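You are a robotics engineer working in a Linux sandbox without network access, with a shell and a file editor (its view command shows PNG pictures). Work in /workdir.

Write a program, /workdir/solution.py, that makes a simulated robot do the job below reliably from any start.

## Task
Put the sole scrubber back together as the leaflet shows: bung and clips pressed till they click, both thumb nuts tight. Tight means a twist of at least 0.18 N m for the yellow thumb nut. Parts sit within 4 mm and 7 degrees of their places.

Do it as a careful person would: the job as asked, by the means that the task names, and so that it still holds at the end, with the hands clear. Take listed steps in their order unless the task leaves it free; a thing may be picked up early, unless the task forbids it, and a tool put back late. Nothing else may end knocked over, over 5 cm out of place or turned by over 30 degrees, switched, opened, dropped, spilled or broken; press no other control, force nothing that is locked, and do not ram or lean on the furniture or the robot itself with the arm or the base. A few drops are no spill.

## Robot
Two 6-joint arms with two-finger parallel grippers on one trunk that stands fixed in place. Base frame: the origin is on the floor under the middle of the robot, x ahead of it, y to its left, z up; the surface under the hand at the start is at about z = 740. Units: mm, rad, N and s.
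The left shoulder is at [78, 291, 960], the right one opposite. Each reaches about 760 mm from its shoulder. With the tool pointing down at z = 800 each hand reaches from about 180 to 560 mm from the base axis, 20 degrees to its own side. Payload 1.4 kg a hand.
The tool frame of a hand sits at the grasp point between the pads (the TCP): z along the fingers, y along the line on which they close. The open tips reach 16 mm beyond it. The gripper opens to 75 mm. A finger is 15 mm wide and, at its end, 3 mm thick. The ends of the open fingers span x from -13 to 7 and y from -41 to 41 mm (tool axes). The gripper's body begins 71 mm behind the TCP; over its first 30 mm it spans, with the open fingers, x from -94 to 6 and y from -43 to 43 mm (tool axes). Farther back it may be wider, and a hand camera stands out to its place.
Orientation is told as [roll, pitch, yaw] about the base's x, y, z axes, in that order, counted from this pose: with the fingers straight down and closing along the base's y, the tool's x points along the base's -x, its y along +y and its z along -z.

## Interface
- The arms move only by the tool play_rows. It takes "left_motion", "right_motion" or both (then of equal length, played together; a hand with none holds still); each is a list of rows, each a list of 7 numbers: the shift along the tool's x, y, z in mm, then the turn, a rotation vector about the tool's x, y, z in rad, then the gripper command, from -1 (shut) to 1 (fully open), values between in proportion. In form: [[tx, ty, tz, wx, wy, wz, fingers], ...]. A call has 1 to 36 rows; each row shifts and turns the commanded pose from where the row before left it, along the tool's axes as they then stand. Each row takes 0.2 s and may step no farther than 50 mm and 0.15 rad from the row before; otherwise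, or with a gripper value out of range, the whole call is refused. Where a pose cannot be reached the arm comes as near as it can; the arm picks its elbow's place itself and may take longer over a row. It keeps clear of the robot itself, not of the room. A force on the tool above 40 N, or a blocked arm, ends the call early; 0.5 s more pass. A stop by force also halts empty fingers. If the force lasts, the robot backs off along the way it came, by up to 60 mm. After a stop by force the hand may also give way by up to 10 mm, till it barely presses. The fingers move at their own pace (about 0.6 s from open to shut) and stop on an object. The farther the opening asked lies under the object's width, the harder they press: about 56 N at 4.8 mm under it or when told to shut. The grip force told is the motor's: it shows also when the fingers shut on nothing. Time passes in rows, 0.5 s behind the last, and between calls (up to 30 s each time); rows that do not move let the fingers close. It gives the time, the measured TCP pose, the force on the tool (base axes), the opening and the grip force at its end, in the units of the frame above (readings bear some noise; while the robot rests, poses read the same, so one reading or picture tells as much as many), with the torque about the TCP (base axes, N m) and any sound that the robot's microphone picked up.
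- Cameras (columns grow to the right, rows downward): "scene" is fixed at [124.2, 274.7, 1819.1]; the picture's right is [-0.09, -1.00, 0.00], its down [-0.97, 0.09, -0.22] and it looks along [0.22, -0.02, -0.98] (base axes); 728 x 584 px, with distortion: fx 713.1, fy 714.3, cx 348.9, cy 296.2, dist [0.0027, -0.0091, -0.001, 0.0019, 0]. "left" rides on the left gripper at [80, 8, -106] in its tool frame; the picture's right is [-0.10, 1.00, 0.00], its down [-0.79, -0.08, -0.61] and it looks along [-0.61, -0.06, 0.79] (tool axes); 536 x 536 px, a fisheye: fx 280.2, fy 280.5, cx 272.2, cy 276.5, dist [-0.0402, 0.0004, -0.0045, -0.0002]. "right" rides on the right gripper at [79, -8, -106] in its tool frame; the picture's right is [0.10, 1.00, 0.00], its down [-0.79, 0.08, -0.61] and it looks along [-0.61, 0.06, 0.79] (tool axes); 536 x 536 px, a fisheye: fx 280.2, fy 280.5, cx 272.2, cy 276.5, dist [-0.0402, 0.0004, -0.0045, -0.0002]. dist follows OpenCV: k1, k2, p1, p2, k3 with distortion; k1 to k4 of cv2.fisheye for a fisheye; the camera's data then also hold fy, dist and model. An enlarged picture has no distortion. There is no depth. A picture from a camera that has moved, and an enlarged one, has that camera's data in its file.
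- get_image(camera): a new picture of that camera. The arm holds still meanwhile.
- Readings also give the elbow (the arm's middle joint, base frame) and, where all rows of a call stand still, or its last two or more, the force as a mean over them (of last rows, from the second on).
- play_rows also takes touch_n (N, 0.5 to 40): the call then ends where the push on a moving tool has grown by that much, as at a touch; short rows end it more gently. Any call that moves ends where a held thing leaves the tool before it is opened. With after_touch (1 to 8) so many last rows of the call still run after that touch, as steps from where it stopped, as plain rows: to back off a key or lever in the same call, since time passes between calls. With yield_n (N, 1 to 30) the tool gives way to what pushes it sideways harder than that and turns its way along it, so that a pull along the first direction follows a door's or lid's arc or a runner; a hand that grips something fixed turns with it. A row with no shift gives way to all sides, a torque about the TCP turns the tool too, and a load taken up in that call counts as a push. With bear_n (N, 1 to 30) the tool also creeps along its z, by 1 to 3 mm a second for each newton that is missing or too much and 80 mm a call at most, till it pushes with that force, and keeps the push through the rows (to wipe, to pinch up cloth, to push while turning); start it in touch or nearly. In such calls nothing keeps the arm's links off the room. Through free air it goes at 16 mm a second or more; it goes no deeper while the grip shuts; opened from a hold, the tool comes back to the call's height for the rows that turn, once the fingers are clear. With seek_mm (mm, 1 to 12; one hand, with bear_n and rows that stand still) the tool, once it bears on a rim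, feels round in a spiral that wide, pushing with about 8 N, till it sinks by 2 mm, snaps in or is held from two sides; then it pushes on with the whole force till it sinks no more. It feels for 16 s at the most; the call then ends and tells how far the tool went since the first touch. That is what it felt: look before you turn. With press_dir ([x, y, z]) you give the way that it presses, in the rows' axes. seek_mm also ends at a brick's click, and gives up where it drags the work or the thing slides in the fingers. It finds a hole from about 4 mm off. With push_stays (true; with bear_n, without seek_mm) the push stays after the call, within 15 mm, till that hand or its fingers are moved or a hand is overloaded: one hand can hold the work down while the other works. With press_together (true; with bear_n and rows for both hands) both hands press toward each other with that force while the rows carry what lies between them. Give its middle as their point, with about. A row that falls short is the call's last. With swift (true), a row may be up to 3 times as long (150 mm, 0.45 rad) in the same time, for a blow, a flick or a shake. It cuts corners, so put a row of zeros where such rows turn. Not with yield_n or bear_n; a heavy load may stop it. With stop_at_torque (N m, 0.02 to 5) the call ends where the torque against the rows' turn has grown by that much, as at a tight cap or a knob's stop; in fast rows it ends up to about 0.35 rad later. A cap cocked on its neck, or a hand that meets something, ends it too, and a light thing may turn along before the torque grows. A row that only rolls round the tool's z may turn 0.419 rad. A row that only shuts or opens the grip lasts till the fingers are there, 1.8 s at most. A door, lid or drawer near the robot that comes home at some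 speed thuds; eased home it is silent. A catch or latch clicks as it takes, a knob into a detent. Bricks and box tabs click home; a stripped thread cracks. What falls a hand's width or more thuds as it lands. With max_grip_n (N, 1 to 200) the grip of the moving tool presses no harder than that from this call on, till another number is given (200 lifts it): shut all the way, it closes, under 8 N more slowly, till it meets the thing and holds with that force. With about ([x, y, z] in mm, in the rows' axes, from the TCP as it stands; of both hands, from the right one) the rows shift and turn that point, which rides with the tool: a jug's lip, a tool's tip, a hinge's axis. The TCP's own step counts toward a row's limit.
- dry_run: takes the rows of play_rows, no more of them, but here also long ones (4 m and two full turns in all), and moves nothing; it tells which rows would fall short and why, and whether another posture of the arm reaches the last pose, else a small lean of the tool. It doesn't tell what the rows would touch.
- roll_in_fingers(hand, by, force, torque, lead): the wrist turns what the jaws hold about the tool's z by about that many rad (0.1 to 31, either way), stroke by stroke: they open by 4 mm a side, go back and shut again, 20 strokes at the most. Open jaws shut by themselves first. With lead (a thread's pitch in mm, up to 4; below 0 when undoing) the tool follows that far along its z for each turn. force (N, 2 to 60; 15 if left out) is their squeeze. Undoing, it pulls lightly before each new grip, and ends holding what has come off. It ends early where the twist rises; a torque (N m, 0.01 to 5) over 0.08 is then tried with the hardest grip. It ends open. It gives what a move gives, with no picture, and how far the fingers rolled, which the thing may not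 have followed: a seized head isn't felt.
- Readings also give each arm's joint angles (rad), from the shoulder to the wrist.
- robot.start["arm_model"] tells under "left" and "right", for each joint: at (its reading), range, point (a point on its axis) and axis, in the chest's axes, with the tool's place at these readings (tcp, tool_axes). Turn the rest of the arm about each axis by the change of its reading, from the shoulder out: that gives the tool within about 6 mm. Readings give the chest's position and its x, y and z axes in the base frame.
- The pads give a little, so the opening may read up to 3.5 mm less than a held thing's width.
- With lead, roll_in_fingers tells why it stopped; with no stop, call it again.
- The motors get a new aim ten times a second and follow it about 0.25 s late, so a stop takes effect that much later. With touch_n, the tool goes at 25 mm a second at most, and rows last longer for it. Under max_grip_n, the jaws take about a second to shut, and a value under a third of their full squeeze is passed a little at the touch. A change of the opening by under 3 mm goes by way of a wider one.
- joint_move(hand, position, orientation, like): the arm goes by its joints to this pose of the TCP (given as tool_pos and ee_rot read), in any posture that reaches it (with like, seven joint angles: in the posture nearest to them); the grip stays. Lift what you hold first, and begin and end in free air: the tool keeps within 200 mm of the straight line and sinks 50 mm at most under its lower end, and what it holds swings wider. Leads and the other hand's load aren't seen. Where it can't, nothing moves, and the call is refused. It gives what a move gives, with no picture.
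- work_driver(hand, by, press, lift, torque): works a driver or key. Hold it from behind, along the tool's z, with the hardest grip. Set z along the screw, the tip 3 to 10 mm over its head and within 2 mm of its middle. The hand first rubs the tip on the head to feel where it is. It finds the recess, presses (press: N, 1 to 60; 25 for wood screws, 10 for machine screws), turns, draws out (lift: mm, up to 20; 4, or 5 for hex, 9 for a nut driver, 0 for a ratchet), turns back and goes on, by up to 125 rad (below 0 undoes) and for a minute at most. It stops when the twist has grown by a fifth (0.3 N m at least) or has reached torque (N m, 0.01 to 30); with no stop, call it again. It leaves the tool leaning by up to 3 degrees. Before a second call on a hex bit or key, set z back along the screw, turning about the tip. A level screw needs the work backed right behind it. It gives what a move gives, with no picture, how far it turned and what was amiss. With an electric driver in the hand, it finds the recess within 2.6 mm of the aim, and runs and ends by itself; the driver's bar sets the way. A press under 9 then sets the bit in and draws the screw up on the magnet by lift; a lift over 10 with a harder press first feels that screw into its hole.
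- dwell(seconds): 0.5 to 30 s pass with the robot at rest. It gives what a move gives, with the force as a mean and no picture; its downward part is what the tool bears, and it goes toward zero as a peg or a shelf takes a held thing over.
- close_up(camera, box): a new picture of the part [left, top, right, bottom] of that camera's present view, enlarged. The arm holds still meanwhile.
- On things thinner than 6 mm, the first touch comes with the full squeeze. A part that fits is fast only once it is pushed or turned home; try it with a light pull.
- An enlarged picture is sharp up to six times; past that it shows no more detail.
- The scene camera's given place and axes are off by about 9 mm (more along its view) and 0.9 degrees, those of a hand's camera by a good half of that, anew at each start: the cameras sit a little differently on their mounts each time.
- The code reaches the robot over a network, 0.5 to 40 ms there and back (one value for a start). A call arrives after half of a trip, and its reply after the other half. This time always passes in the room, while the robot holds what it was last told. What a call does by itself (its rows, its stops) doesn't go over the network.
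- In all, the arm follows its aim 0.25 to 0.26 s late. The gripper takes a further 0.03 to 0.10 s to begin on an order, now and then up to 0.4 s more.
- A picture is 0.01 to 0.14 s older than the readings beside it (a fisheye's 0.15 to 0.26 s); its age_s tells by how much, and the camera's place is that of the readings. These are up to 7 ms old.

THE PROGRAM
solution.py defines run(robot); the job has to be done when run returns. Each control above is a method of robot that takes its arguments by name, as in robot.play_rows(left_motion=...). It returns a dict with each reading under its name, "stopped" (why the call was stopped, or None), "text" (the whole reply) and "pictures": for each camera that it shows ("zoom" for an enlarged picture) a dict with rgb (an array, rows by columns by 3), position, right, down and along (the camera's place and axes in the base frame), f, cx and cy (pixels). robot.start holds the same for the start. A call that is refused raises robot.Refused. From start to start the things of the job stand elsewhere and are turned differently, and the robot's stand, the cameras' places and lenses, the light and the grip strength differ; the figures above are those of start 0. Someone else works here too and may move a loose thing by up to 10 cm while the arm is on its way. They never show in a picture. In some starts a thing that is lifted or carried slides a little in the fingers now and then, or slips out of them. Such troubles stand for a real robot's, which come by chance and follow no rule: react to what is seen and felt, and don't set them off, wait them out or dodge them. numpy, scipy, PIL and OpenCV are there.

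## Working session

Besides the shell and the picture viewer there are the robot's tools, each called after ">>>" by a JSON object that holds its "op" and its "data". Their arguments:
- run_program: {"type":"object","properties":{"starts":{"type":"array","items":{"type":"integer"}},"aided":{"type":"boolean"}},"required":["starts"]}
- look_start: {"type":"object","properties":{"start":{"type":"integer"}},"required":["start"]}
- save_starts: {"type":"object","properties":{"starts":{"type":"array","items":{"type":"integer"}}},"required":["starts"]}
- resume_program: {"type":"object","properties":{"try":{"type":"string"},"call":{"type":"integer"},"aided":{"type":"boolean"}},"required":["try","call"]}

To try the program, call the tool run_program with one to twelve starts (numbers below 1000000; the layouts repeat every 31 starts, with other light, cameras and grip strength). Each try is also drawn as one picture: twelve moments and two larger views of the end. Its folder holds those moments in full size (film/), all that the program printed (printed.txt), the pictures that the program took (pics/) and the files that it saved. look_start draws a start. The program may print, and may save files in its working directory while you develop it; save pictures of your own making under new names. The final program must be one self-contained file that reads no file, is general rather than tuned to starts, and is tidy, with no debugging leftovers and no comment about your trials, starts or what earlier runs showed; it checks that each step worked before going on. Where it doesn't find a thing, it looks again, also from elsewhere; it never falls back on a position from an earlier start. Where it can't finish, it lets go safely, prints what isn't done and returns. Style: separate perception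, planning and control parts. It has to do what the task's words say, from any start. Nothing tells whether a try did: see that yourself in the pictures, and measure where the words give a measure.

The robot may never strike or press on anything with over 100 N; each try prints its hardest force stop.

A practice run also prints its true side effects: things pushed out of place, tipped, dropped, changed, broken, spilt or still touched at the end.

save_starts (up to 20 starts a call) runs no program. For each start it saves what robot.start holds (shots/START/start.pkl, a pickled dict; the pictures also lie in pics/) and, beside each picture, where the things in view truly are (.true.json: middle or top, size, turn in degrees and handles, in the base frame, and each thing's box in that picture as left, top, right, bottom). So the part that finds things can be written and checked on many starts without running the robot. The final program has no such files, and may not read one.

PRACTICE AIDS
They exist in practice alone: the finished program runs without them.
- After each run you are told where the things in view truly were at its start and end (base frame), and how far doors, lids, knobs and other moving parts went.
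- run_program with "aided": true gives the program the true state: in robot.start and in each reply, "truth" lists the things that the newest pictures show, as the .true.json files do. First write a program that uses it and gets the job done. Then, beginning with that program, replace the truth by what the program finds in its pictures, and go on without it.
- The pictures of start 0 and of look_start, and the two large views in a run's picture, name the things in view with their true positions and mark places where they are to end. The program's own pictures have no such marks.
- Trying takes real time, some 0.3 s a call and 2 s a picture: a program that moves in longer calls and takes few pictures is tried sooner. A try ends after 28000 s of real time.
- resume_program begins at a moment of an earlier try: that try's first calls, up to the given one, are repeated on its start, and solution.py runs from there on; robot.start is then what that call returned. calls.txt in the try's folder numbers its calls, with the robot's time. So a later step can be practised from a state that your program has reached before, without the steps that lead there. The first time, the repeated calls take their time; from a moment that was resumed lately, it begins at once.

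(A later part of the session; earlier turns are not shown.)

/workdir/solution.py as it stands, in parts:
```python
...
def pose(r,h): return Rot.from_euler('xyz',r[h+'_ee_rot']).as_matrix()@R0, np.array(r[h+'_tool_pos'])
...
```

```bash
cd /workdir; head -c 3500 runs/005_start10/printed.txt; ls runs/005_start10/pics/*.png | wc -l; cat > mont.py <<'E'
import sys,cv2,numpy as np,os
out=sys.argv[1]; cols=int(sys.argv[2]); size=int(sys.argv[3]); fs=sys.argv[4:]
ims=[]
for f in fs:
    im=cv2.imread(f)
    s=size/max(im.shape[:2]); im=cv2.resize(im,None,fx=s,fy=s,interpolation=cv2.INTER_AREA if s<1 else cv2.INTER_CUBIC)
    cv2.putText(im,os.path.basename(f)[:-4],(4,14),0,0.45,(0,255,255),1)
    ims.append(im)
H=max(i.shape[0] for i in ims);W=max(i.shape[1] for i in ims)
rows=(len(ims)+cols-1)//cols
M=np.zeros((rows*H,cols*W,3),np.uint8)
for k,im in enumerate(ims): M[k//cols*H:k//cols*H+im.shape[0],k%cols*W:k%cols*W+im.shape[1]]=im
cv2.imwrite(out,M)
E
ls runs/005_start10/pics/ | grep png | tr '\n' ' '; python3 mont.py tmp/a.png 2 728 runs/005_start10/pics/00[12]_zoom.png;  python3 mont.py tmp/b.png 3 536 runs/005_start10/pics/0*_left.png
```

```text
/workdir/runs/005_start10 True
['Refused', 'start']
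0.0 [221.3, 498.6, 1019.8] [0.01, 0.002, 0.003] [0.5, 0.1, 0.6] [0.0, 0.0, -0.01] 75.0 [-0.764, 0.056, 0.0, 1.611, 1.47, 1.58, -0.761] None ['scene', 'right', 'left']
1.0 [221.3, 498.6, 1019.8] [0.01, 0.002, 0.003] [-0.1, -1.0, 0.0] [0.03, 0.02, -0.01] 75.0 [-0.763, 0.056, 0.0, 1.611, 1.47, 1.58, -0.761] None []
1.5740046501159668
1.9 [221.3, 498.6, 1019.8] [0.01, 0.002, 0.003] [0.0, 0.0, 0.5] [-0.05, 0.03, 0.02] 75.0 [-0.763, 0.056, 0.0, 1.611, 1.47, 1.58, -0.761] None []
1.1237125396728516
time_s: 1.9
left_tool_pos: [221.3, 498.6, 1019.8]
left_ee_rot: [0.01, 0.002, 0.003]
left_force: [0.0, 0.0, 0.5]
left_mean force: [0.18, -0.09, -0.01]
left_moment: [-0.05, 0.03, 0.02]
left_opening: 75.0
left_grasp_force: 0.0
left_joint angles: [-0.763, 0.056, 0.0, 1.611, 1.47, 1.58, -0.761]
left_elbow: [84.9, 324.0, 1224.1]
right_tool_pos: [293.7, -414.7, 1020.9]
right_ee_rot: [-0.002, -0.002, 0.0]
right_force: [0.1, -0.5, 0.0]
right_mean force: [0.21, -0.02, 0.09]
right_moment: [0.0, -0.02, 0.01]
right_opening: 75.0
right_grasp_force: 0.1
right_joint angles: [-0.391, 0.117, 0.0, 1.538, 1.485, 1.573, -0.391]
right_elbow: [107.1, -319.1, 1222.0]
left joints allow a turn about the tool's z of: [1.222, -2.967]
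chest position: [-0.0, -0.1, 959.9]
chest axes: [[1.0, 0.0, 0.0], [0.0, 1.0, 0.0], [0.0, 0.0, 1.0]]
every row is in reach 0.16059565544128418
cmd [400. 200. 960.] -0.4 0 9 3.2087697982788086
4.2 [400.4, 202.2, 961.8] [0.002, -0.009, -0.4] [-3.9, 1.2, -1.7] [0.0, -0.02, -0.03] 75.0 [0.293, 0.489, 0.0, 1.285, 1.36, 1.571, -0.106] None []
5.8 [400.8, 201.3, 961.7] [0.0, -0.009, -0.401] [-3.0, 2.0, -0.7] [-0.01, -0.03, -0.03] 75.0 [0.295, 0.49, 0.0, 1.285, 1.358, 1.571, -0.106] None []
1.5777456760406494
2.073301076889038 dict_keys(['stopped', 'text', 'taken', 'pictures'])
1.2381103038787842 1.44 times; it has an f, cx and cy of its own {'position': array([ 329.3,  240.3, 1067. ]), 'right': array([4.784e-01, 8.781e-01, 8.000e-04]), 'down': array([ 0.6886, -0.3758,  0.6202]), 'along': array([ 0.5449, -0.2961, -0.7845]), 'f': 402.9, 'cx': 260.1, 'cy': 474.8, 'age_s': 0.195}
every row is in reach 0.16046404838562012
cmd [440. 130. 930.] 0 0 4 1.3864455223083496
7.1 [439.5, 131.7, 932.8] [-0.005, -0.005, -0.004] [-4.8, 3.2, -1.3] [-0.01, -0.03, -0.05] 75.0 [0.377, 0.766, 0.0, 0.953, 1.415, 1.567, 0.375] None []
8.6 [439.8, 131.6, 932.8] [-0.006, -0.007, -0.004] [-3.7, 1.8, -1.7] [-0.01, -0.02, -0.05] 75.0 [0.377, 0.766, 0.0, 0.953, 1.414, 1.569, 0.375] None []
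0.8962633609771729
1.506878137588501 dict_keys(['stopped', 'text', 'taken', 'pictures'])
1.0427114963531494 1.44 times; it has an f, cx and cy of its own {'position': array([ 359.5,  140.4, 1038.2]), 'right': array([ 0.1005,  0.995 , -0.0054]), 'down': array([ 0.7821, -0.0756,  0.6186]), 'along': array([ 0.615 , -0.0665, -0.7857]), 'f': 402.9, 'cx': 260.1, 'cy': 474.8, 'age_s': 0.198}
every row is in reach 0.14895009994506836
cmd [470. 120. 880.] 0 0 2 1.2721121311187744
9.5 [466.6, 121.2, 884.1] [-0.002, 0.004, -0.002] [-6.6, 2.5, -0.7] [-0.03, 0.03, -0.02] 75.0 [0.377, 0.944, 0.0, 0.829, 1.372, 1.569, 0.375] None []
11.1 [466.8, 121.3, 884.1] [-0.002, 0.004, -0.002] [-4.8, 2.1, -1.5] [-0.02, 0.02, -0.03] 75.0 [0.377, 0.944, 0.0, 0.829, 1.372, 1.569, 0.375] None []
1.0285632610321045
1.9852678775787354 dict_keys(['stopped', 'text', 'taken', 'pictures'])
0.9021792411804199 1.44 times; it has an f, cx and cy of its own {'position': array([387.6, 12917
000_left.png 000_right.png 000_scene.png 001_zoom.png 002_zoom.png 009_left.png 010_zoom.png 014_left.png 015_zoom.png 020_left.png 021_zoom.png 025_left.png 026_zoom.png 031_left.png 032_zoom.png 036_left.png 037_zoom.png 
```

View /workdir/tmp/a.png

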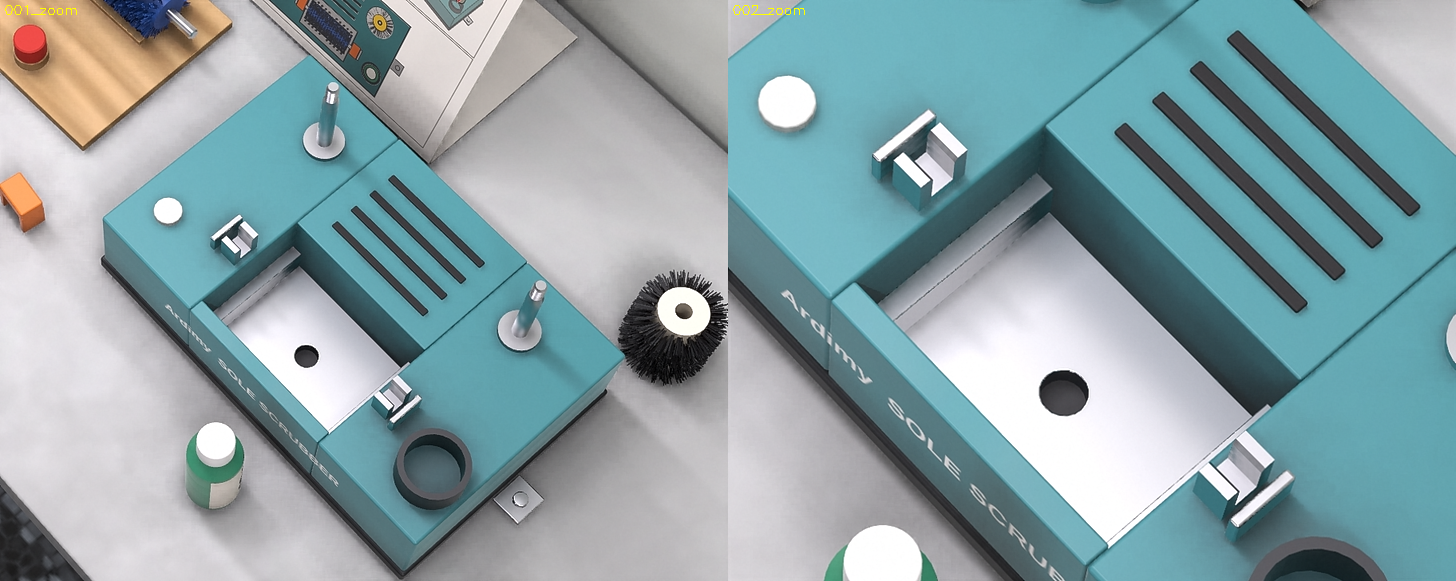

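View /workdir/tmp/b.png

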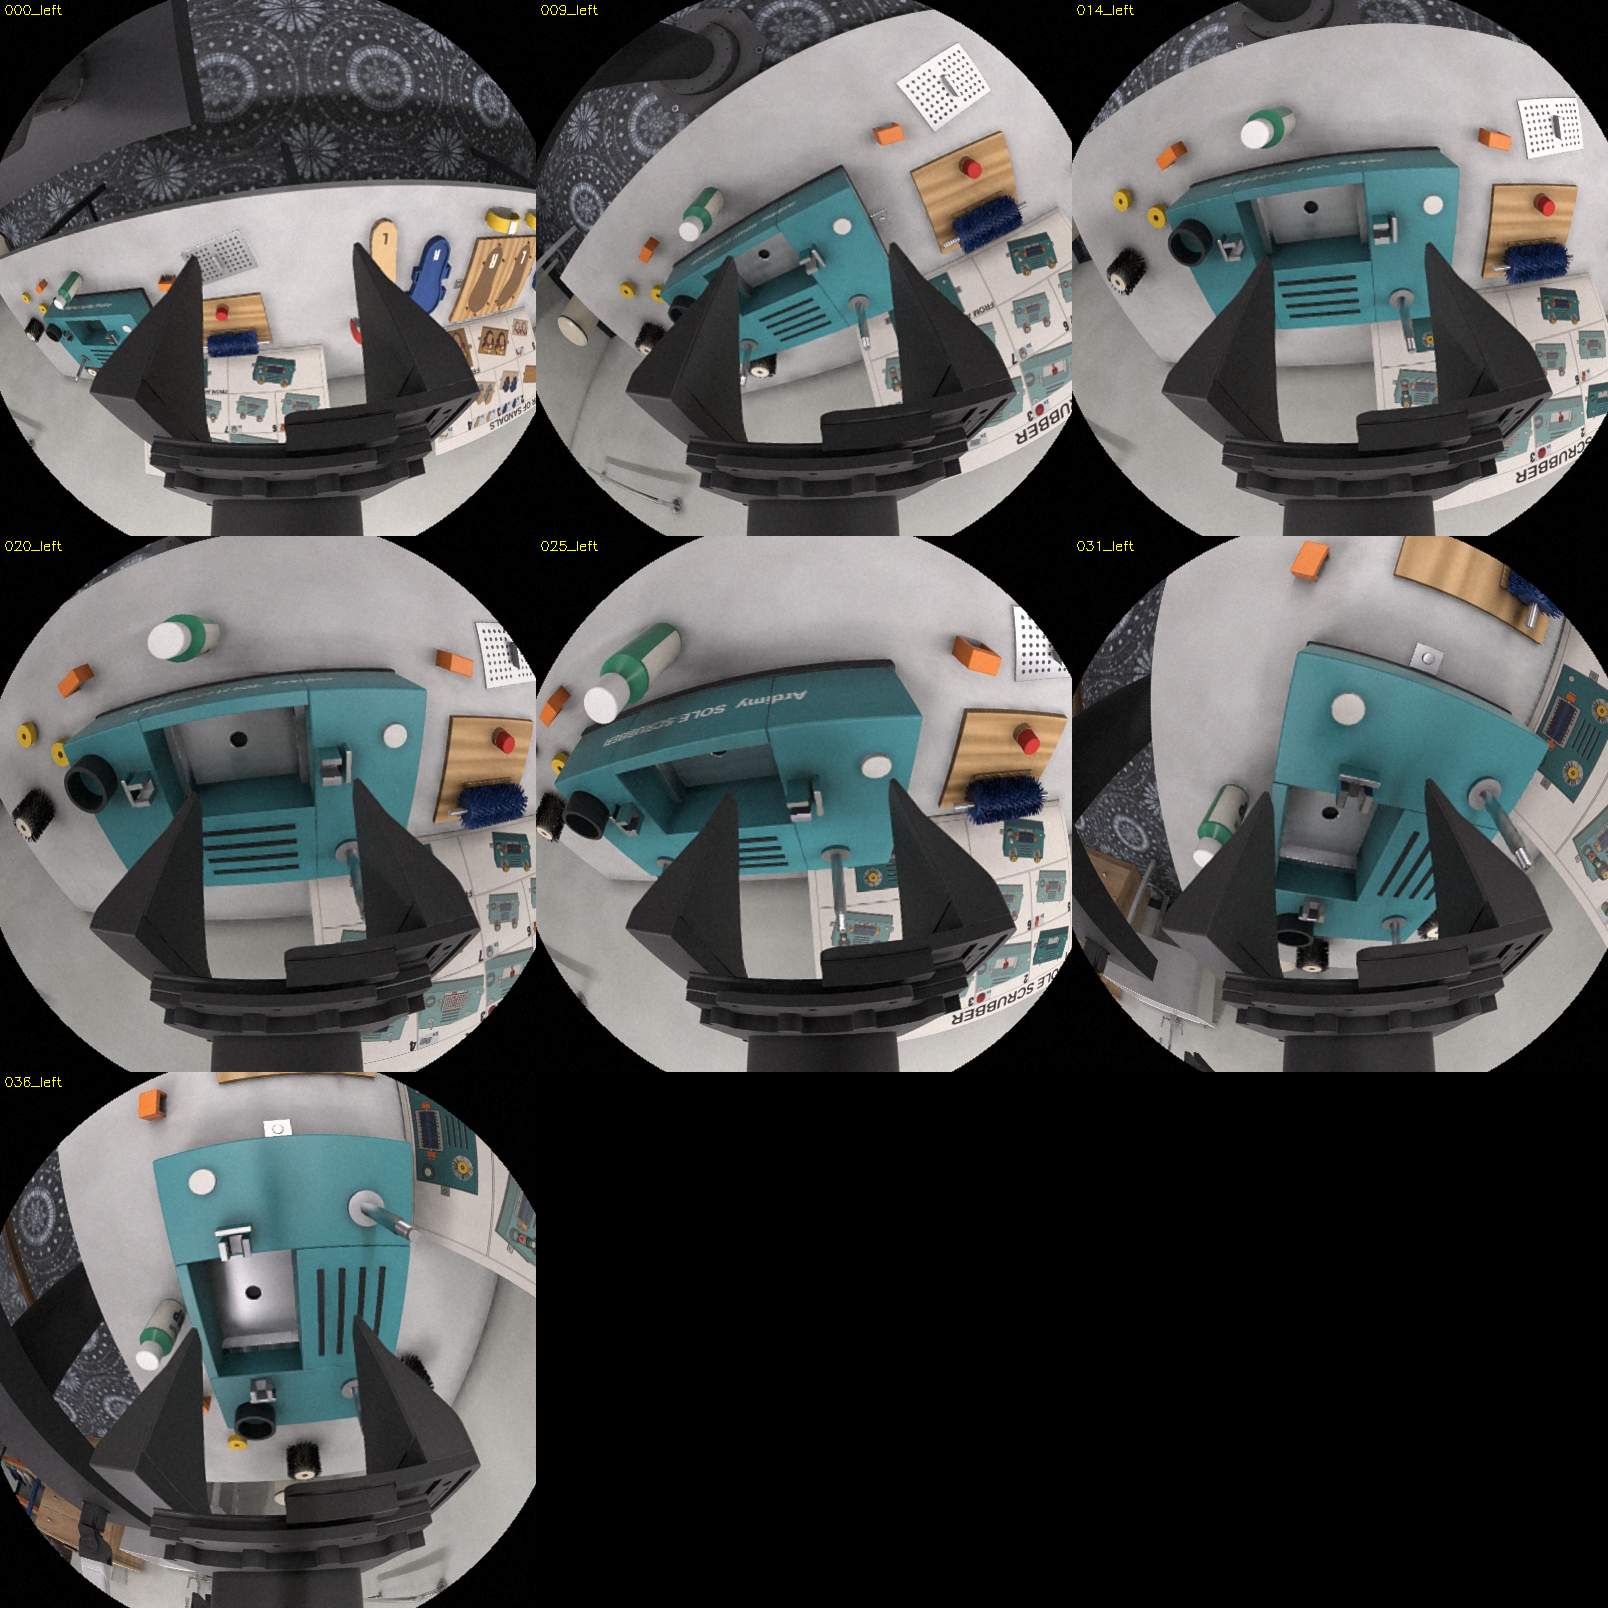

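```bash
cd /workdir; mkdir -p src; cat > src/a_geom.py <<'E'
import math

import cv2
import numpy as np
from scipy import ndimage
from scipy.optimize import least_squares
from scipy.spatial.transform import Rotation

# =============================================================================
# Geometry
# =============================================================================

UP = np.array([0.0, 0.0, 1.0])
TOOL_DOWN = np.diag([-1.0, 1.0, -1.0])
HANDS = ("left", "right")


def vec(*values):
    return np.array(values, float)


def unit(v):
    return v / np.linalg.norm(v, axis=-1, keepdims=True)


def wrap(angle, period=2 * math.pi):
    return (angle + period / 2) % period - period / 2


def turn(rotvec):
    return cv2.Rodrigues(np.asarray(rotvec, float))[0]


def turn_z(angle):
    c, s = math.cos(angle), math.sin(angle)
    return np.array([[c, -s, 0.0], [s, c, 0.0], [0.0, 0.0, 1.0]])


def rotvec_of(R):
    return Rotation.from_matrix(R).as_rotvec()


class Pose:
    """A rigid placement: `a @ b` chains two, `pose(points)` maps points."""

    def __init__(self, R=None, p=None):
        self.R = np.eye(3) if R is None else np.asarray(R, float)
        self.p = np.zeros(3) if p is None else np.asarray(p, float)

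    def __matmul__(self, other):
        return Pose(self.R @ other.R, self.R @ other.p + self.p)

    def __call__(self, points):
        return np.asarray(points, float) @ self.R.T + self.p

    def inv(self):
        return Pose(self.R.T, -self.R.T @ self.p)

    def shifted(self, step):
        return Pose(self.R, self.p + step)

    def turned(self, rotvec, about=None):
        """Turned in the outer frame about a point (its own origin by default)."""
        about = self.p if about is None else about
        R = turn(rotvec)
        return Pose(R @ self.R, about + R @ (self.p - about))

    def toward(self, other, share):
        R = self.R @ turn(share * rotvec_of(self.R.T @ other.R))
        return Pose(R, self.p + share * (other.p - self.p))

    def gap(self, other):
        """Distance and angle to another pose."""
        return np.linalg.norm(other.p - self.p), np.linalg.norm(rotvec_of(self.R.T @ other.R))

    @property
    def yaw(self):
        return math.atan2(self.R[1, 0], self.R[0, 0])


def upright(x, y, z, yaw=0.0):
    return Pose(turn_z(yaw), (x, y, z))


class View:
    """A picture with its lens; `pose` takes camera axes (right, down, along) to the world."""

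    def __init__(self, picture):
        self.rgb = np.ascontiguousarray(picture["rgb"], np.uint8)
        self.size = self.rgb.shape[1], self.rgb.shape[0]
        self.focal = vec(picture["f"], picture.get("fy", picture["f"]))
        self.centre = vec(picture["cx"], picture["cy"])
        self.dist = np.asarray(picture.get("dist", np.zeros(5)), float)
        self.fisheye = picture.get("model") == "fisheye"
        u, _, vt = np.linalg.svd(np.array([picture["right"], picture["down"], picture["along"]], float).T)
        self.pose = Pose(u @ vt, picture["position"])

    def pixels_of(self, local):
        """Pixels of points in camera axes."""
        x, y, z = np.moveaxis(np.asarray(local, float), -1, 0)
        if self.fisheye:
            r = np.hypot(x, y) + 1e-9
            angle = np.minimum(np.arctan2(r, z), 1.5)
            a2 = angle * angle
            k = self.dist
            scale = angle * (1 + a2 * (k[0] + a2 * (k[1] + a2 * (k[2] + a2 * k[3])))) / r
            flat = np.stack([x * scale, y * scale], -1)
        else:
            z = np.maximum(z, 1e-3)
            x, y = np.clip(x / z, -3, 3), np.clip(y / z, -3, 3)
            r2 = np.minimum(x * x + y * y, 1.0)
            k1, k2, p1, p2, k3 = self.dist
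            radial = 1 + r2 * (k1 + r2 * (k2 + r2 * k3))
            flat = np.stack([x * radial + 2 * p1 * x * y + p2 * (r2 + 2 * x * x),
                             y * radial + p1 * (r2 + 2 * y * y) + 2 * p2 * x * y], -1)
        return flat * self.focal + self.centre

    def rays_of(self, pixels):
        """Unit rays of pixels, in camera axes."""
        flat = (np.asarray(pixels, float) - self.centre) / self.focal
        if self.fisheye:
            r = np.linalg.norm(flat, axis=-1, keepdims=True) + 1e-9
            angle, k = r.copy(), self.dist
            for _ in range(8):
                a2 = np.minimum(angle * angle, 2.2)
                angle = r / (1 + a2 * (k[0] + a2 * (k[1] + a2 * (k[2] + a2 * k[3]))))
            return np.concatenate([flat / r * np.sin(angle), np.cos(angle)], -1)
        ray = np.concatenate([flat, np.ones_like(flat[..., :1])], -1)
        if self.dist.any():
            for _ in range(4):
                ray[..., :2] += flat - (self.pixels_of(ray) - self.centre) / self.focal
        return unit(ray)

    def project(self, points):
        return self.pixels_of(self.pose.inv()(points))

    def on_level(self, pixels, z):
        """World points where the rays of pixels meet the level z."""
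        rays = self.rays_of(pixels) @ self.pose.R.T
        return self.pose.p + rays * ((z - self.pose.p[2]) / np.minimum(rays[..., 2:], -1e-3))

    def inside(self, pixels, margin=2.0):
        ok = np.all((pixels >= margin) & (pixels <= np.subtract(self.size, 1 + margin)), axis=-1)
        if self.fisheye:
            ok &= np.linalg.norm((pixels - self.centre) / self.focal, axis=-1) < 0.98
        return ok
E
cat > dev.py <<'E'
import sys,json,glob,pickle,os
sys.path.insert(0,'/workdir/src')
for f in sorted(glob.glob('/workdir/src/[a-x]_*.py')): exec(compile(open(f).read(),f,'exec'))
np.set_printoptions(precision=2,suppress=True,linewidth=170)
def loadpic(f):
    d=json.load(open(f[:-4]+'.json')); d['rgb']=cv2.imread(f)[:,:,::-1]; return d
def loadview(f): return View(loadpic(f))
def loadstart(s): return pickle.load(open(f'/workdir/shots/{s}/start.pkl','rb'))
def truth(s):
    seen={}
    for f in glob.glob(f'/workdir/shots/{s%31}/pics/*.true.json'):
        for t in json.load(open(f))['things']: seen[(t['name'],tuple(t['centre']))]=t
    return list(seen.values())
def montage(ims,cols,out,size=None):
    if size: ims=[cv2.resize(i,None,fx=size/max(i.shape[:2]),fy=size/max(i.shape[:2]),interpolation=cv2.INTER_AREA) for i in ims]
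    H=max(i.shape[0] for i in ims);W=max(i.shape[1] for i in ims)
    rows=(len(ims)+cols-1)//cols
    M=np.zeros((rows*H,cols*W,3),np.uint8)
    for k,im in enumerate(ims): M[k//cols*H:k//cols*H+im.shape[0],k%cols*W:k%cols*W+im.shape[1]]=im
    cv2.imwrite(out,M[:,:,::-1])
E
cat > t1.py <<'E'
from dev import *
v=loadview('runs/005_start10/pics/001_zoom.png')
def height(top,bot):
    b=v.on_level(bot,740); zs=np.arange(740,900,.5)
    e=[np.linalg.norm(v.project([b[0],b[1],z])-top) for z in zs]; return b,zs[np.argmin(e)],min(e)
print(height([411,547],[404,577])); print(height([104,218],[101,265])); print(height([624,360],[607,397]))
for H in (800,805,810):
    c=v.on_level(np.array([[104,218],[307,57],[624,360],[411,547]]),H)
    print(H,c,np.linalg.norm(c-np.roll(c,1,0),axis=1))
c=v.on_level(np.array([[104,218],[307,57],[624,360],[411,547]]),805)
o=c.mean(0); ex=unit(c[2]+c[3]-c[0]-c[1]); B=Pose(np.array([ex,np.cross(UP,ex),UP]).T,o)
for n,p,z in [('stud',[324,142],808),('stud',[519,331],808),('btn',[168,210],807),('ring',[433,467],820),('hole',[307,356],760),('hole',[307,356],765),('well',[296,219],805),('well',[423,345],805),('well',[201,301],805),('well',[326,435],805),('slat',[335,224],806),('slat',[425,314],806),('slat',[392,178],806),('slat',[481,265],806),('bear',[240,236],820),('bear',[393,394],820),('top',[333,87],870),('top',[540,285],870),('top',[333,87],880),('top',[540,285],880),('tab',[519,498],743)]:
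    print(n,B.inv()(v.on_level(np.array(p),z)))
print(B.p,B.yaw)
ims=[]
for s in range(31):
    d=loadstart(s); v=View(d['pictures']['scene'])
    xs,ys=np.meshgrid(np.arange(900,-100,-4.),np.arange(800,-700,-4.),indexing='ij')
    px=v.project(np.stack([xs,ys,xs*0+805],-1)).astype(np.float32)
    im=cv2.remap(v.rgb,px[...,0],px[...,1],cv2.INTER_LINEAR)
    for y in (300,-300): cv2.circle(im,(int((800-y)/4),int((900-60)/4)),int(520/4),(255,0,0),1)
    cv2.putText(im,str(s),(5,25),0,.8,(255,255,0),2); ims.append(im)
montage(ims,6,'tmp/a.png',340)
E
python3 t1.py
```

```text
(array([437.25, -54.8 , 740.  ]), np.float64(802.0), np.float64(6.702769861685225))
(array([436.94, 223.51, 740.  ]), np.float64(811.0), np.float64(6.207183303526624))
(array([614.41, -58.31, 740.  ]), np.float64(800.0), np.float64(5.893690638590846))
800 [[443.17 225.27 800.  ]
 [616.67 224.   800.  ]
 [613.71 -54.93 800.  ]
 [436.51 -51.02 800.  ]] [276.37 173.5  278.95 177.24]
805 [[441.71 223.41 805.  ]
 [614.38 222.14 805.  ]
 [611.44 -55.46 805.  ]
 [435.08 -51.57 805.  ]] [275.06 172.68 277.62 176.4 ]
810 [[440.25 221.55 810.  ]
 [612.1  220.29 810.  ]
 [609.17 -56.   810.  ]
 [433.65 -52.12 810.  ]] [273.75 171.86 276.3  175.56]
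stud [-85.83  51.39   3.  ]
stud [84.67 52.76  3.  ]
btn [-114.76  -53.44    2.  ]
ring [113.7  -49.93  15.  ]
hole [  1.68 -39.28 -45.  ]
hole [  2.86 -40.87 -40.  ]
well [-58.91   2.99   0.  ]
well [52.74  3.96  0.  ]
well [-56.21 -77.86   0.  ]
well [ 56.17 -78.91   0.  ]
slat [-40.31  18.5    1.  ]
slat [39.27 18.55  1.  ]
slat [-40.15  67.05   1.  ]
slat [38.45 67.04  1.  ]
bear [-68.27 -36.01  15.  ]
bear [ 66.3 -36.4  15. ]
top [-89.05  54.85  65.  ]
top [82.86 56.05 65.  ]
top [-85.52  50.37  75.  ]
top [84.64 51.56 75.  ]
tab [151.89   1.1  -62.  ]
[525.65  84.63 805.  ] -1.5881188162247248
```

View /workdir/tmp/a.png

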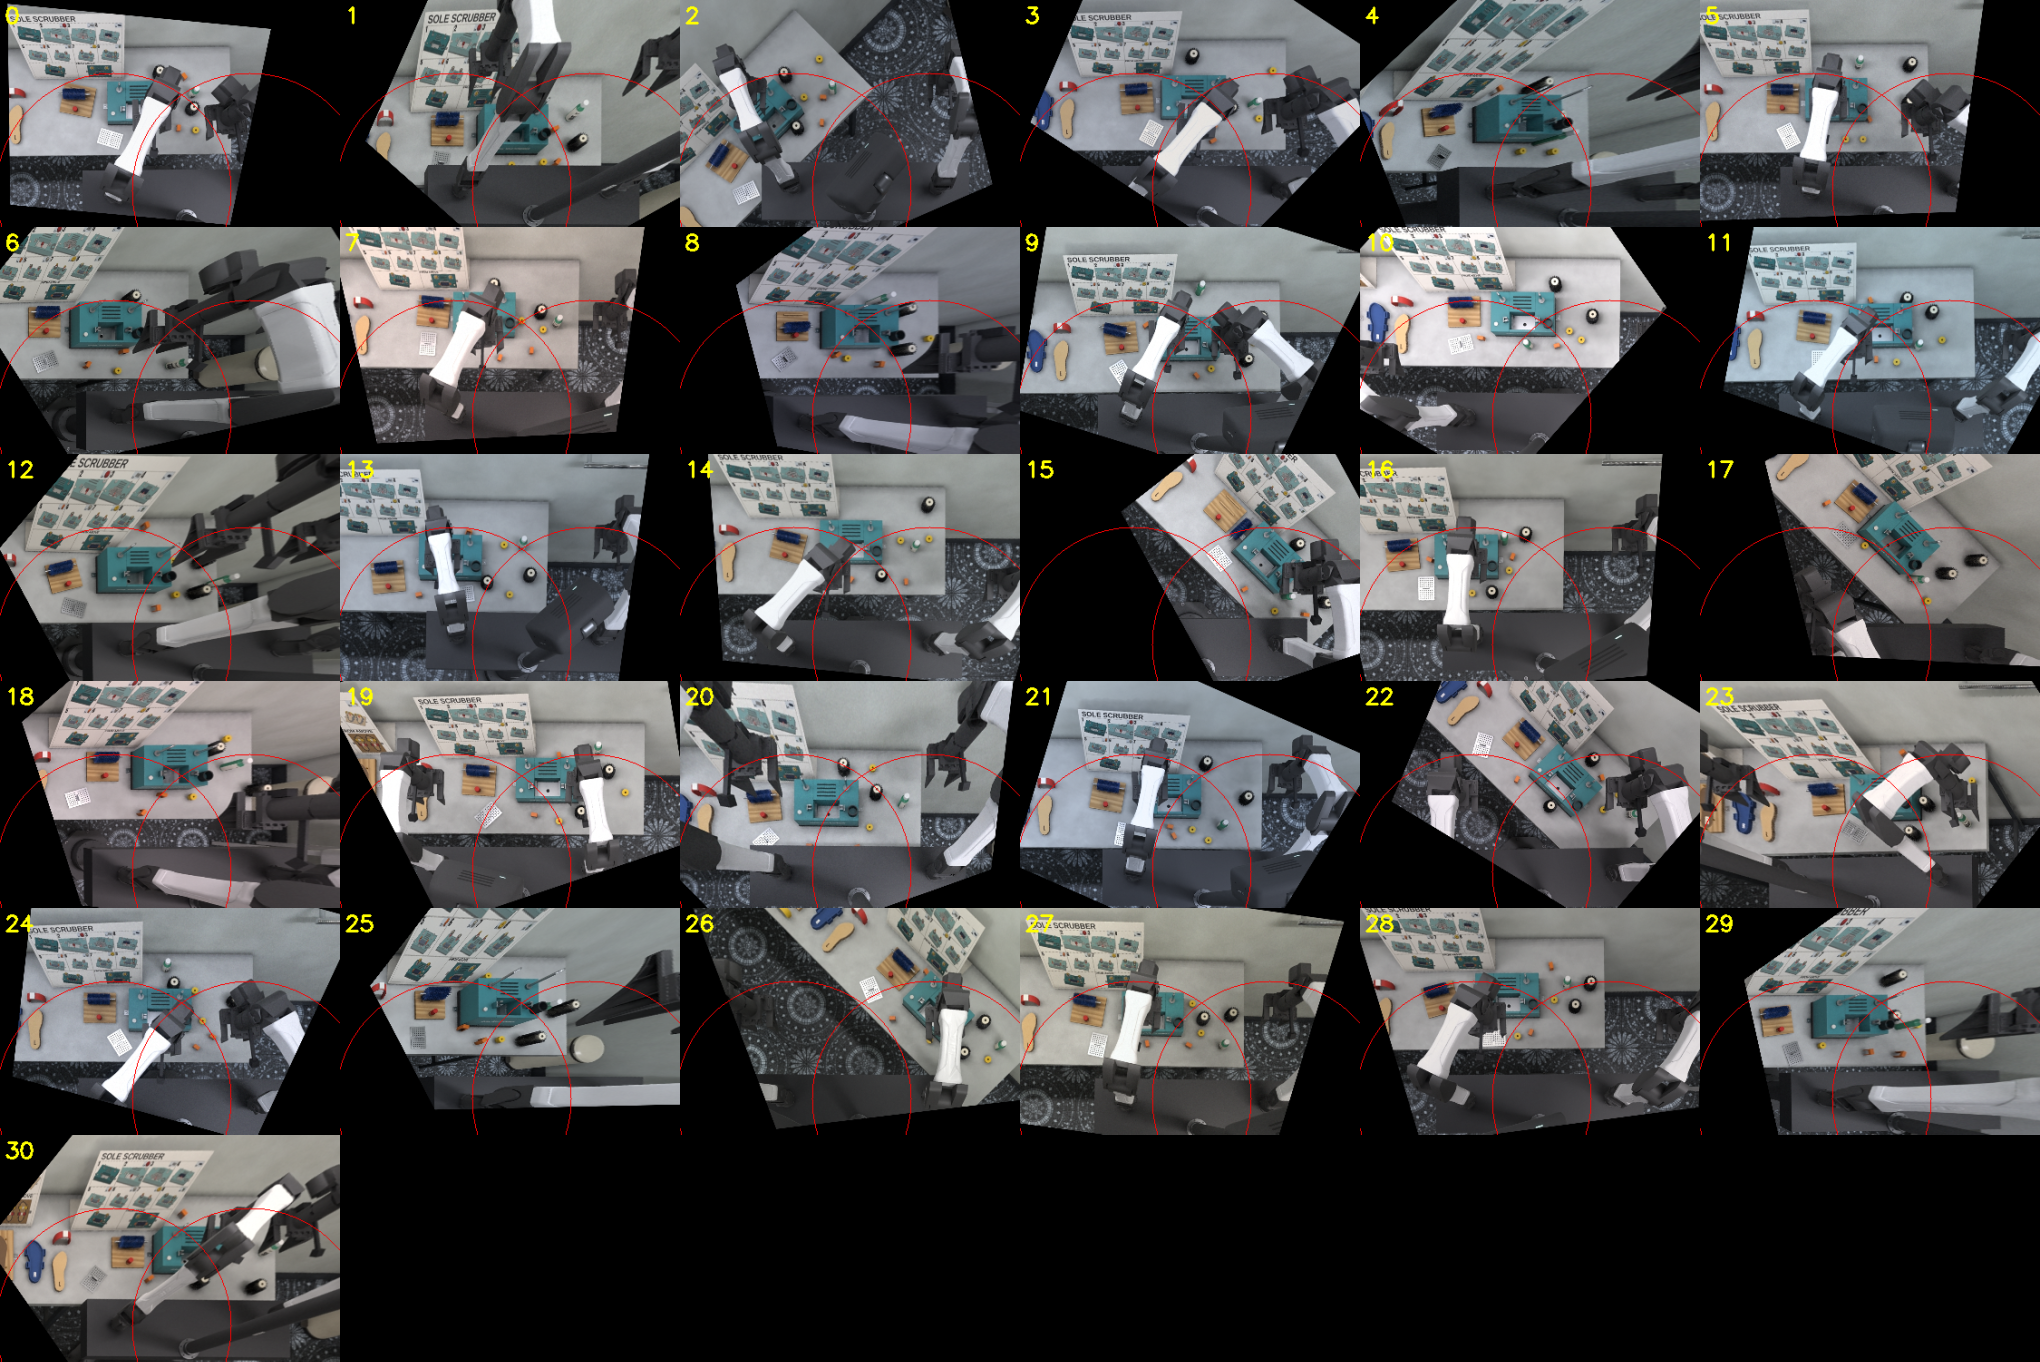

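```bash
cd /workdir; cat > src/b_arm.py <<'E'


class Kinematics:
    """Closed-form kinematics of one arm, built from the robot's own arm model."""

    JOINTS = [0, 1, 3, 4, 5, 6]

    def __init__(self, start, hand):
        model = start["arm_model"][hand]
        chest = Pose(np.array(start["chest axes"], float).T, start["chest position"])
        self.at = np.array(model["at"])[self.JOINTS]
        self.limits = np.array(model["range"])[self.JOINTS]
        self.points = chest(np.array(model["point"])[self.JOINTS])
        self.axes = unit(np.array(model["axis"])[self.JOINTS] @ chest.R.T)
        u, _, vt = np.linalg.svd(chest.R @ np.array(model["tool_axes"]).T)
        self.tool = Pose(u @ vt, chest(model["tcp"]))
        self.foot = self.points[0]
        self.normal = self.axes[1]
        self.radial = np.cross(self.normal, UP)
        self.cross = self.points[4] + self.axes[4] * ((self.points[5] - self.points[4]) @ self.axes[4])
        self.shoulder, elbow, wrist, cross = (self._flat(p - self.foot) for p in (*self.points[1:4], self.cross))
        self.upper, self.fore, self.palm = elbow - self.shoulder, wrist - elbow, cross - wrist

    def _flat(self, v):
        return v @ UP + 1j * (v @ self.radial)

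    def chain(self, q):
        """Each joint's point and axis, and the tool's pose, at the joint angles q."""
        frame, points, axes = Pose(), [], []
        for point, axis, angle in zip(self.points, self.axes, q - self.at):
            points.append(frame(point))
            axes.append(frame.R @ axis)
            R = turn(axis * angle)
            frame = frame @ Pose(R, point - R @ point)
        return np.array(points), np.array(axes), frame @ self.tool

    def solve(self, R, p):
        """Joint angles for stacks of tool poses, and how many mm of reach are left at each."""
        change = R @ self.tool.R.T
        cross = p + change @ (self.cross - self.tool.p) - self.foot
        swing = wrap(np.arctan2(cross[:, 1], cross[:, 0]) - math.atan2(self.radial[1], self.radial[0]))
        change = Rotation.from_rotvec(-swing[:, None] * UP).as_matrix() @ change
        yaw_axis, roll_axis = self.axes[4], self.axes[5]
        roll_now = change @ roll_axis
        side = np.cross(yaw_axis, roll_axis) @ self.normal
        lean = math.atan2(roll_axis @ self.normal, abs(side))
        yaw = (np.arcsin(np.clip(roll_now @ self.normal, -1, 1)) - lean) * np.sign(side)
        yawed = Rotation.from_rotvec(yaw[:, None] * yaw_axis).as_matrix()
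        pitch = np.angle(self._flat(roll_now) / self._flat(yawed @ roll_axis))
        pitched = Rotation.from_rotvec(pitch[:, None] * self.normal).as_matrix()
        roll = Rotation.from_matrix(np.swapaxes(pitched @ yawed, 1, 2) @ change).as_rotvec() @ roll_axis
        wrist = cross[:, 2] + 1j * np.hypot(cross[:, 0], cross[:, 1]) - self.palm * np.exp(1j * pitch) - self.shoulder
        a, b, span = abs(self.upper), abs(self.fore), np.abs(wrist)
        bend = np.arccos(np.clip((span ** 2 - a * a - b * b) / (2 * a * b), -1, 1))
        lift = wrap(np.angle(wrist) - np.angle(a + b * np.exp(1j * bend)) - np.angle(self.upper))
        elbow = bend - np.angle(self.fore / self.upper)
        q = self.at + np.stack([swing * self.axes[0, 2], lift, elbow, pitch - lift - elbow, yaw, roll], -1)
        return wrap(q), a + b - span

    def slack(self, R, p):
        """The least room that is left to full stretch or to a joint's stop, in mm (1 degree as 3 mm)."""
        q, reach = self.solve(R, p)
        room = np.minimum(q - self.limits[:, 0], self.limits[:, 1] - q).min(axis=1)
        return np.minimum(reach, np.degrees(room) * 3)
E
cat > t2.py <<'E'
from dev import *
for s in (0,2,10):
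  d=loadstart(s)
  for h in HANDS:
    k=Kinematics(d,h)
    rng=np.random.default_rng(0); e=[]
    for i in range(200):
        q=np.array([rng.uniform(-1,1),rng.uniform(0,1.3),rng.uniform(.4,2),rng.uniform(0,1.5),rng.uniform(.7,2.4),rng.uniform(-2,2)])
        T=k.chain(q)[2]; q2,r=k.solve(T.R[None],T.p[None]); e.append(np.abs(q2[0]-q).max())
    print(s,h,np.max(e),abs(k.upper),abs(k.fore),k.palm,k.shoulder,k.tool.inv()(k.cross))
k=Kinematics(loadstart(10),'left')
print(k.chain(np.array([0.447, 0.96, 0.723, 1.449, 1.571, -1.108]))[2].p,'500.4, 132.7, 903.3')
print(k.chain(np.array([0.332, 0.52, 1.651, 0.695, 1.658, 0.319]))[2].p,'450.2, 166.2, 856.8')
E
python3 t2.py
cat > build.py <<'E'
import sys,glob
main=sys.argv[1] if len(sys.argv)>1 else '/workdir/src/z_main.py'
import os
head=open('/workdir/src/0_head.py').read() if os.path.exists('/workdir/src/0_head.py') else ''
open('/workdir/solution.py','w').write(head+''.join(open(f).read() for f in sorted(glob.glob('/workdir/src/[a-x]_*.py')))+open(main).read())
E
mkdir -p exp; cat > exp/e1.py <<'E'

import pickle,time
def tool_pose(p,yaw,tilt):
    return Pose(turn_z(yaw)@turn([0,-tilt,0])@TOOL_DOWN,p)
def read(r,h): return Pose(Rotation.from_euler('xyz',r[h+'_ee_rot']).as_matrix()@TOOL_DOWN, r[h+'_tool_pos'])
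class X:
    def __init__(s,robot):
        s.robot=robot; s.r=robot.start; s.cmd={h:read(s.r,h) for h in HANDS}; s.k={h:Kinematics(s.r,h) for h in HANDS}; s.log=[]; s.g={h:1 for h in HANDS}
    def go(s,h,T,hold=2,step=40,**kw):
        A=s.cmd[h]; d,a=A.gap(T); n=int(max(1,math.ceil(d/step),math.ceil(a/.12))); rows=[]; P=A
        for i in range(n):
            Q=A.toward(T,(i+1)/n); D=P.inv()@Q; rows.append([*map(float,D.p),*map(float,rotvec_of(D.R)),s.g[h]]); P=Q
        rows+=[[0,0,0,0,0,0,s.g[h]]]*hold
        for i in range(0,len(rows),36): s.r=s.robot.play_rows(**{h+'_motion':rows[i:i+36]},**kw)
        s.cmd[h]=T
        if s.r['stopped']: print('STOP',s.r['stopped'])
    def keep(s,pic,h,tag):
        s.log.append(dict(tag=tag,hand=h,pic=pic,r={k:v for k,v in s.r.items() if k not in('pictures',)},cmd=None if h=='scene' else (s.cmd[h].R,s.cmd[h].p))); return View(pic)
    def shot(s,h,tag=''): return s.keep(s.robot.get_image(camera=h)['pictures'][h],h,tag)
    def zoom(s,h,v,pt,half,tag):
        c=v.project(pt); c=np.clip(c,half,np.array(v.size)-half)
        return s.keep(s.robot.close_up(camera=h,box=[float(c[0]-half),float(c[1]-half),float(c[0]+half),float(c[1]+half)])['pictures']['zoom'],h,tag)
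    def save(s): pickle.dump(dict(start=s.robot.start,log=s.log),open('log.pkl','wb'))
def run(robot):
    x=X(robot); t0=time.time()
    for h,sg in (('left',1),('right',-1)):
        x.go(h,x.cmd[h].shifted(vec(0,0,1000-x.cmd[h].p[2])))
        x.go(h,tool_pose(vec(170,sg*560,1000),sg*1.1,0))
    v=x.shot('scene','scene')
    hsv=cv2.cvtColor(v.rgb,cv2.COLOR_RGB2HSV).astype(int)
    m=((abs(hsv[...,0]-92)<9)&(hsv[...,1]>100)).astype(np.uint8)
    n,lab,st,ce=cv2.connectedComponentsWithStats(cv2.morphologyEx(m,cv2.MORPH_CLOSE,np.ones((5,5))))
    k=1+np.argmax(st[1:,4]); c=v.on_level(ce[k],790); c[2]=805; print(c)
    x.zoom('scene',v,c,130,'base')
    for dy in (-80,80): x.zoom('scene',v,c+vec(0,dy,0),65,'half')
    rng=np.random.default_rng(int(c[0]))
    for h,sg in (('left',1),('right',-1)):
        k=x.k[h]; n=0
        x.go(h,tool_pose(vec(330,sg*250,1000),0,0))
        for i in range(3000):
            p=c+vec(rng.uniform(-130,10),rng.uniform(-120,120),rng.uniform(115,170))
            az=math.atan2(*(p-k.foot)[1::-1])
            T=tool_pose(p,az+rng.uniform(-1.4,1.4),rng.uniform(-.2,.5))
            if k.slack(T.R[None],T.p[None])[0]<5: continue
            x.go(h,T); x.shot(h,'cal'); n+=1
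            if n>=16: break
        x.go(h,tool_pose(vec(330,sg*250,1000),0,0))
        x.go(h,tool_pose(vec(170,sg*560,1000),sg*1.1,0))
    x.save(); print(time.time()-t0)
E
python3 build.py exp/e1.py
```

```text
0 left 0.0011565302894513962 264.04495349178575 252.21065067096515 (-74.03660598310171+0.4619200523826521j) (40.89999999999998+19.992233091041626j) [ -44.     -0.07 -166.23]
0 right 0.00410676391674647 264.0195070294971 252.2666280442432 (-73.99203166287566+0.5785192918457369j) (40.89999999999998+19.948419556382717j) [ -44.08   -0.02 -166.35]
2 left 0.0024966488046413993 263.9516765838158 252.21397032670603 (-73.96597455737037+0.3751828316063097j) (40.89999999999998+20.038456490535925j) [ -44.08    0.07 -166.27]
2 right 0.002987442123027706 263.99079106386387 252.21361898360163 (-74.07611932299005+0.5545688312884067j) (40.89999999999998+20.00023559882026j) [ -44.     -0.06 -166.23]
10 left 0.0019958945371323367 264.0023087483041 252.32049537156644 (-74.04478974392964+0.4100522472909347j) (40.89999999999998+20.017142915270902j) [ -44.     -0.08 -166.24]
10 right 0.003759679493439805 264.0081963838516 252.25910791990168 (-74.06712450897294+0.1087775177628032j) (40.89999999999998+20.00023581714475j) [ -44.06    0.03 -166.29]
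[500.14 132.49 903.1 ] 500.4, 132.7, 903.3
[450.34 166.06 857.  ] 450.2, 166.2, 856.8
```

>>> {"op": "run_program", "data": {"starts": [4,8,10,21]}}

```text
start 4: the program ran to its end; ended at 113 s after 78 calls; force stops 0; side effects: none; picture: runs/006_start4/film.png
truly, at the start (base frame, mm): steel sieve middle [260.0, 345.0, 748.0], turned -34.0 degrees; blue roller brush middle [469.0, 357.0, 771.0], turned -84.0 degrees; green soap bottle middle [334.0, -127.0, 782.0], turned -1.0 degrees; black side brush middle [587.0, -86.0, 767.0], turned 19.0 degrees; black side brush middle [432.0, -134.0, 771.0], turned -16.0 degrees; red drain bung middle [389.0, 349.0, 760.0], turned -84.0 degrees; orange axle clip middle [585.0, 82.0, 753.0], turned 121.0 degrees; yellow thumb nut middle [285.0, -195.0, 748.0], turned -155.0 degrees; orange axle clip middle [396.0, -204.0, 753.0], turned -164.0 degrees; yellow thumb nut middle [286.0, -40.0, 748.0], turned -175.0 degrees; wooden draining board middle [436.0, 353.0, 748.0], turned -84.0 degrees; leaflet middle [617.0, 361.0, 883.0], turned -90.0 degrees
truly, at the end (base frame, mm): steel sieve middle [260.0, 345.0, 748.0], turned -34.0 degrees; blue roller brush middle [469.0, 357.0, 771.0], turned -84.0 degrees; green soap bottle middle [334.0, -127.0, 782.0], turned -1.0 degrees; black side brush middle [587.0, -86.0, 767.0], turned 19.0 degrees; black side brush middle [432.0, -134.0, 771.0], turned -16.0 degrees; red drain bung middle [389.0, 349.0, 760.0], turned -84.0 degrees; orange axle clip middle [585.0, 82.0, 753.0], turned 121.0 degrees; yellow thumb nut middle [285.0, -195.0, 748.0], turned -155.0 degrees; orange axle clip middle [396.0, -204.0, 753.0], turned -164.0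 degrees; yellow thumb nut middle [286.0, -40.0, 748.0], turned -175.0 degrees; left cork footbed middle [335.0, 612.0, 747.0], turned 0.0 degrees; right sandal sole middle [380.0, 725.0, 748.0], turned 0.0 degrees; red instep strap middle [475.0, 605.0, 772.0], turned 0.0 degrees; wooden draining board middle [436.0, 353.0, 748.0], turned -84.0 degrees
[399.37827141 207.20583762 805.        ]
183.85465598106384

start 8: the program ran to its end; ended at 114 s after 78 calls; force stops 0; side effects: none; picture: runs/006_start8/film.png
truly, at the start (base frame, mm): steel sieve middle [332.0, 300.0, 748.0], turned -52.0 degrees; blue roller brush middle [476.0, 267.0, 771.0], turned 93.0 degrees; green soap bottle middle [596.0, -107.0, 782.0], turned -82.0 degrees; black side brush middle [555.0, -236.0, 767.0], turned 61.0 degrees; black side brush middle [370.0, -233.0, 767.0], turned -131.0 degrees; red drain bung middle [441.0, 265.0, 760.0], turned -90.0 degrees; orange axle clip middle [304.0, -142.0, 753.0], turned 75.0 degrees; yellow thumb nut middle [333.0, 10.0, 748.0], turned 175.0 degrees; orange axle clip middle [350.0, 65.0, 753.0], turned -141.0 degrees; yellow thumb nut middle [427.0, -385.0, 748.0], turned -37.0 degrees; wooden draining board middle [490.0, 265.0, 748.0], turned -90.0 degrees
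truly, at the end (base frame, mm): steel sieve middle [332.0, 300.0, 748.0], turned -52.0 degrees; blue roller brush middle [476.0, 267.0, 771.0], turned 93.0 degrees; green soap bottle middle [596.0, -107.0, 782.0], turned -82.0 degrees; black side brush middle [555.0, -236.0, 767.0], turned 61.0 degrees; black side brush middle [370.0, -233.0, 767.0], turned -131.0 degrees; red drain bung middle [441.0, 265.0, 760.0], turned -90.0 degrees; orange axle clip middle [304.0, -142.0, 753.0], turned 75.0 degrees; yellow thumb nut middle [333.0, 10.0, 748.0], turned 175.0 degrees; orange axle clip middle [350.0, 65.0, 753.0], turned -141.0 degrees; yellow thumb nut middle [427.0, -385.0, 748.0], turned -37.0 degrees; red instep strap middle [525.0, 555.0, 772.0], turned 0.0 degrees
[473.5507228   20.51038573 805.        ]
181.53167033195496

start 10: the program ran to its end; ended at 99 s after 78 calls; force stops 0; side effects: none; picture: runs/006_start10/film.png
truly, at the start (base frame, mm): steel sieve middle [391.0, 392.0, 748.0], turned 105.0 degrees; blue roller brush middle [575.0, 378.0, 771.0], turned -88.0 degrees; green soap bottle middle [386.0, 71.0, 782.0], turned 75.0 degrees; black side brush middle [663.0, -49.0, 767.0], turned 119.0 degrees; black side brush middle [519.0, -219.0, 767.0], turned 165.0 degrees; red drain bung middle [494.0, 375.0, 760.0], turned -88.0 degrees; orange axle clip middle [386.0, -58.0, 753.0], turned -163.0 degrees; yellow thumb nut middle [455.0, -115.0, 748.0], turned -10.0 degrees; orange axle clip middle [417.0, 292.0, 753.0], turned -7.0 degrees; yellow thumb nut middle [415.0, -170.0, 748.0], turned -36.0 degrees; left cork footbed middle [435.0, 662.0, 747.0], turned 0.0 degrees; wooden draining board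 middle [542.0, 377.0, 748.0], turned -88.0 degrees
truly, at the end (base frame, mm): steel sieve middle [391.0, 392.0, 748.0], turned 105.0 degrees; blue roller brush middle [575.0, 378.0, 771.0], turned -88.0 degrees; green soap bottle middle [386.0, 71.0, 782.0], turned 75.0 degrees; black side brush middle [663.0, -49.0, 767.0], turned 119.0 degrees; black side brush middle [519.0, -219.0, 767.0], turned 165.0 degrees; red drain bung middle [494.0, 375.0, 760.0], turned -88.0 degrees; orange axle clip middle [386.0, -58.0, 753.0], turned -163.0 degrees; yellow thumb nut middle [455.0, -115.0, 748.0], turned -10.0 degrees; orange axle clip middle [417.0, 292.0, 753.0], turned -7.0 degrees; yellow thumb nut middle [415.0, -170.0, 748.0], turned -36.0 degrees; left cork footbed middle [435.0, 662.0, 747.0], turned 0.0 degrees
[554.2505111  90.5072075 805.       ]
169.50624442100525

start 21: the program ran to its end; ended at 112 s after 78 calls; force stops 0; side effects: none; picture: runs/006_start21/film.png
truly, at the start (base frame, mm): steel sieve middle [252.0, 345.0, 748.0], turned 170.0 degrees; blue roller brush middle [466.0, 418.0, 771.0], turned -99.0 degrees; green soap bottle middle [294.0, -105.0, 782.0], turned 62.0 degrees; black side brush middle [577.0, -28.0, 767.0], turned 35.0 degrees; black side brush middle [422.0, -216.0, 767.0], turned 46.0 degrees; red drain bung middle [386.0, 431.0, 760.0], turned -99.0 degrees; orange axle clip middle [288.0, 132.0, 753.0], turned -11.0 degrees; yellow thumb nut middle [276.0, 28.0, 748.0], turned -115.0 degrees; orange axle clip middle [245.0, 114.0, 753.0], turned 119.0 degrees; yellow thumb nut middle [228.0, -46.0, 748.0], turned -72.0 degrees; wooden draining board middle [433.0, 423.0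, 748.0], turned -99.0 degrees; leaflet middle [612.0, 307.0, 883.0], turned -92.0 degrees
truly, at the end (base frame, mm): steel sieve middle [252.0, 345.0, 748.0], turned 170.0 degrees; blue roller brush middle [466.0, 418.0, 771.0], turned -99.0 degrees; green soap bottle middle [294.0, -105.0, 782.0], turned 62.0 degrees; black side brush middle [577.0, -28.0, 767.0], turned 35.0 degrees; black side brush middle [422.0, -216.0, 767.0], turned 46.0 degrees; red drain bung middle [386.0, 431.0, 760.0], turned -99.0 degrees; orange axle clip middle [288.0, 132.0, 753.0], turned -11.0 degrees; yellow thumb nut middle [276.0, 28.0, 748.0], turned -115.0 degrees; orange axle clip middle [245.0, 114.0, 753.0], turned 119.0 degrees; yellow thumb nut middle [228.0, -46.0, 748.0], turned -72.0 degrees; left cork footbed middle [335.0, 712.0, 747.0], turned 0.0 degrees; wooden draining board middle [433.0, 423.0, 748.0], turned -99.0 degrees; red instep strap middle [475.0, 705.0, 772.0], turned 0.0 degrees; right sandal sole middle [380.0, 825.0, 748.0], turned 0.0 degrees
[416.59149833 144.89741995 805.        ]
185.139258146286
```

```bash
ls /workdir/runs
```

```text
002_start1
004_start7
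005_start10
006_start10
006_start21
006_start4
006_start8
```

```bash
cd /workdir; ls runs/006_start4/pics | head -20 | tr '\n' ' '; python3 mont.py tmp/a.png 2 728 $(ls runs/006_start4/pics/*zoom.png | tail -2) $(ls runs/006_start8/pics/*zoom.png | tail -2)
```

```text
000_left.json 000_left.png 000_right.json 000_right.png 000_scene.json 000_scene.png 006_scene.json 006_scene.png 007_zoom.json 007_zoom.png 008_zoom.json 008_zoom.png 009_zoom.json 009_zoom.png 013_left.json 013_left.png 015_left.json 015_left.png 017_left.json 017_left.png 
```

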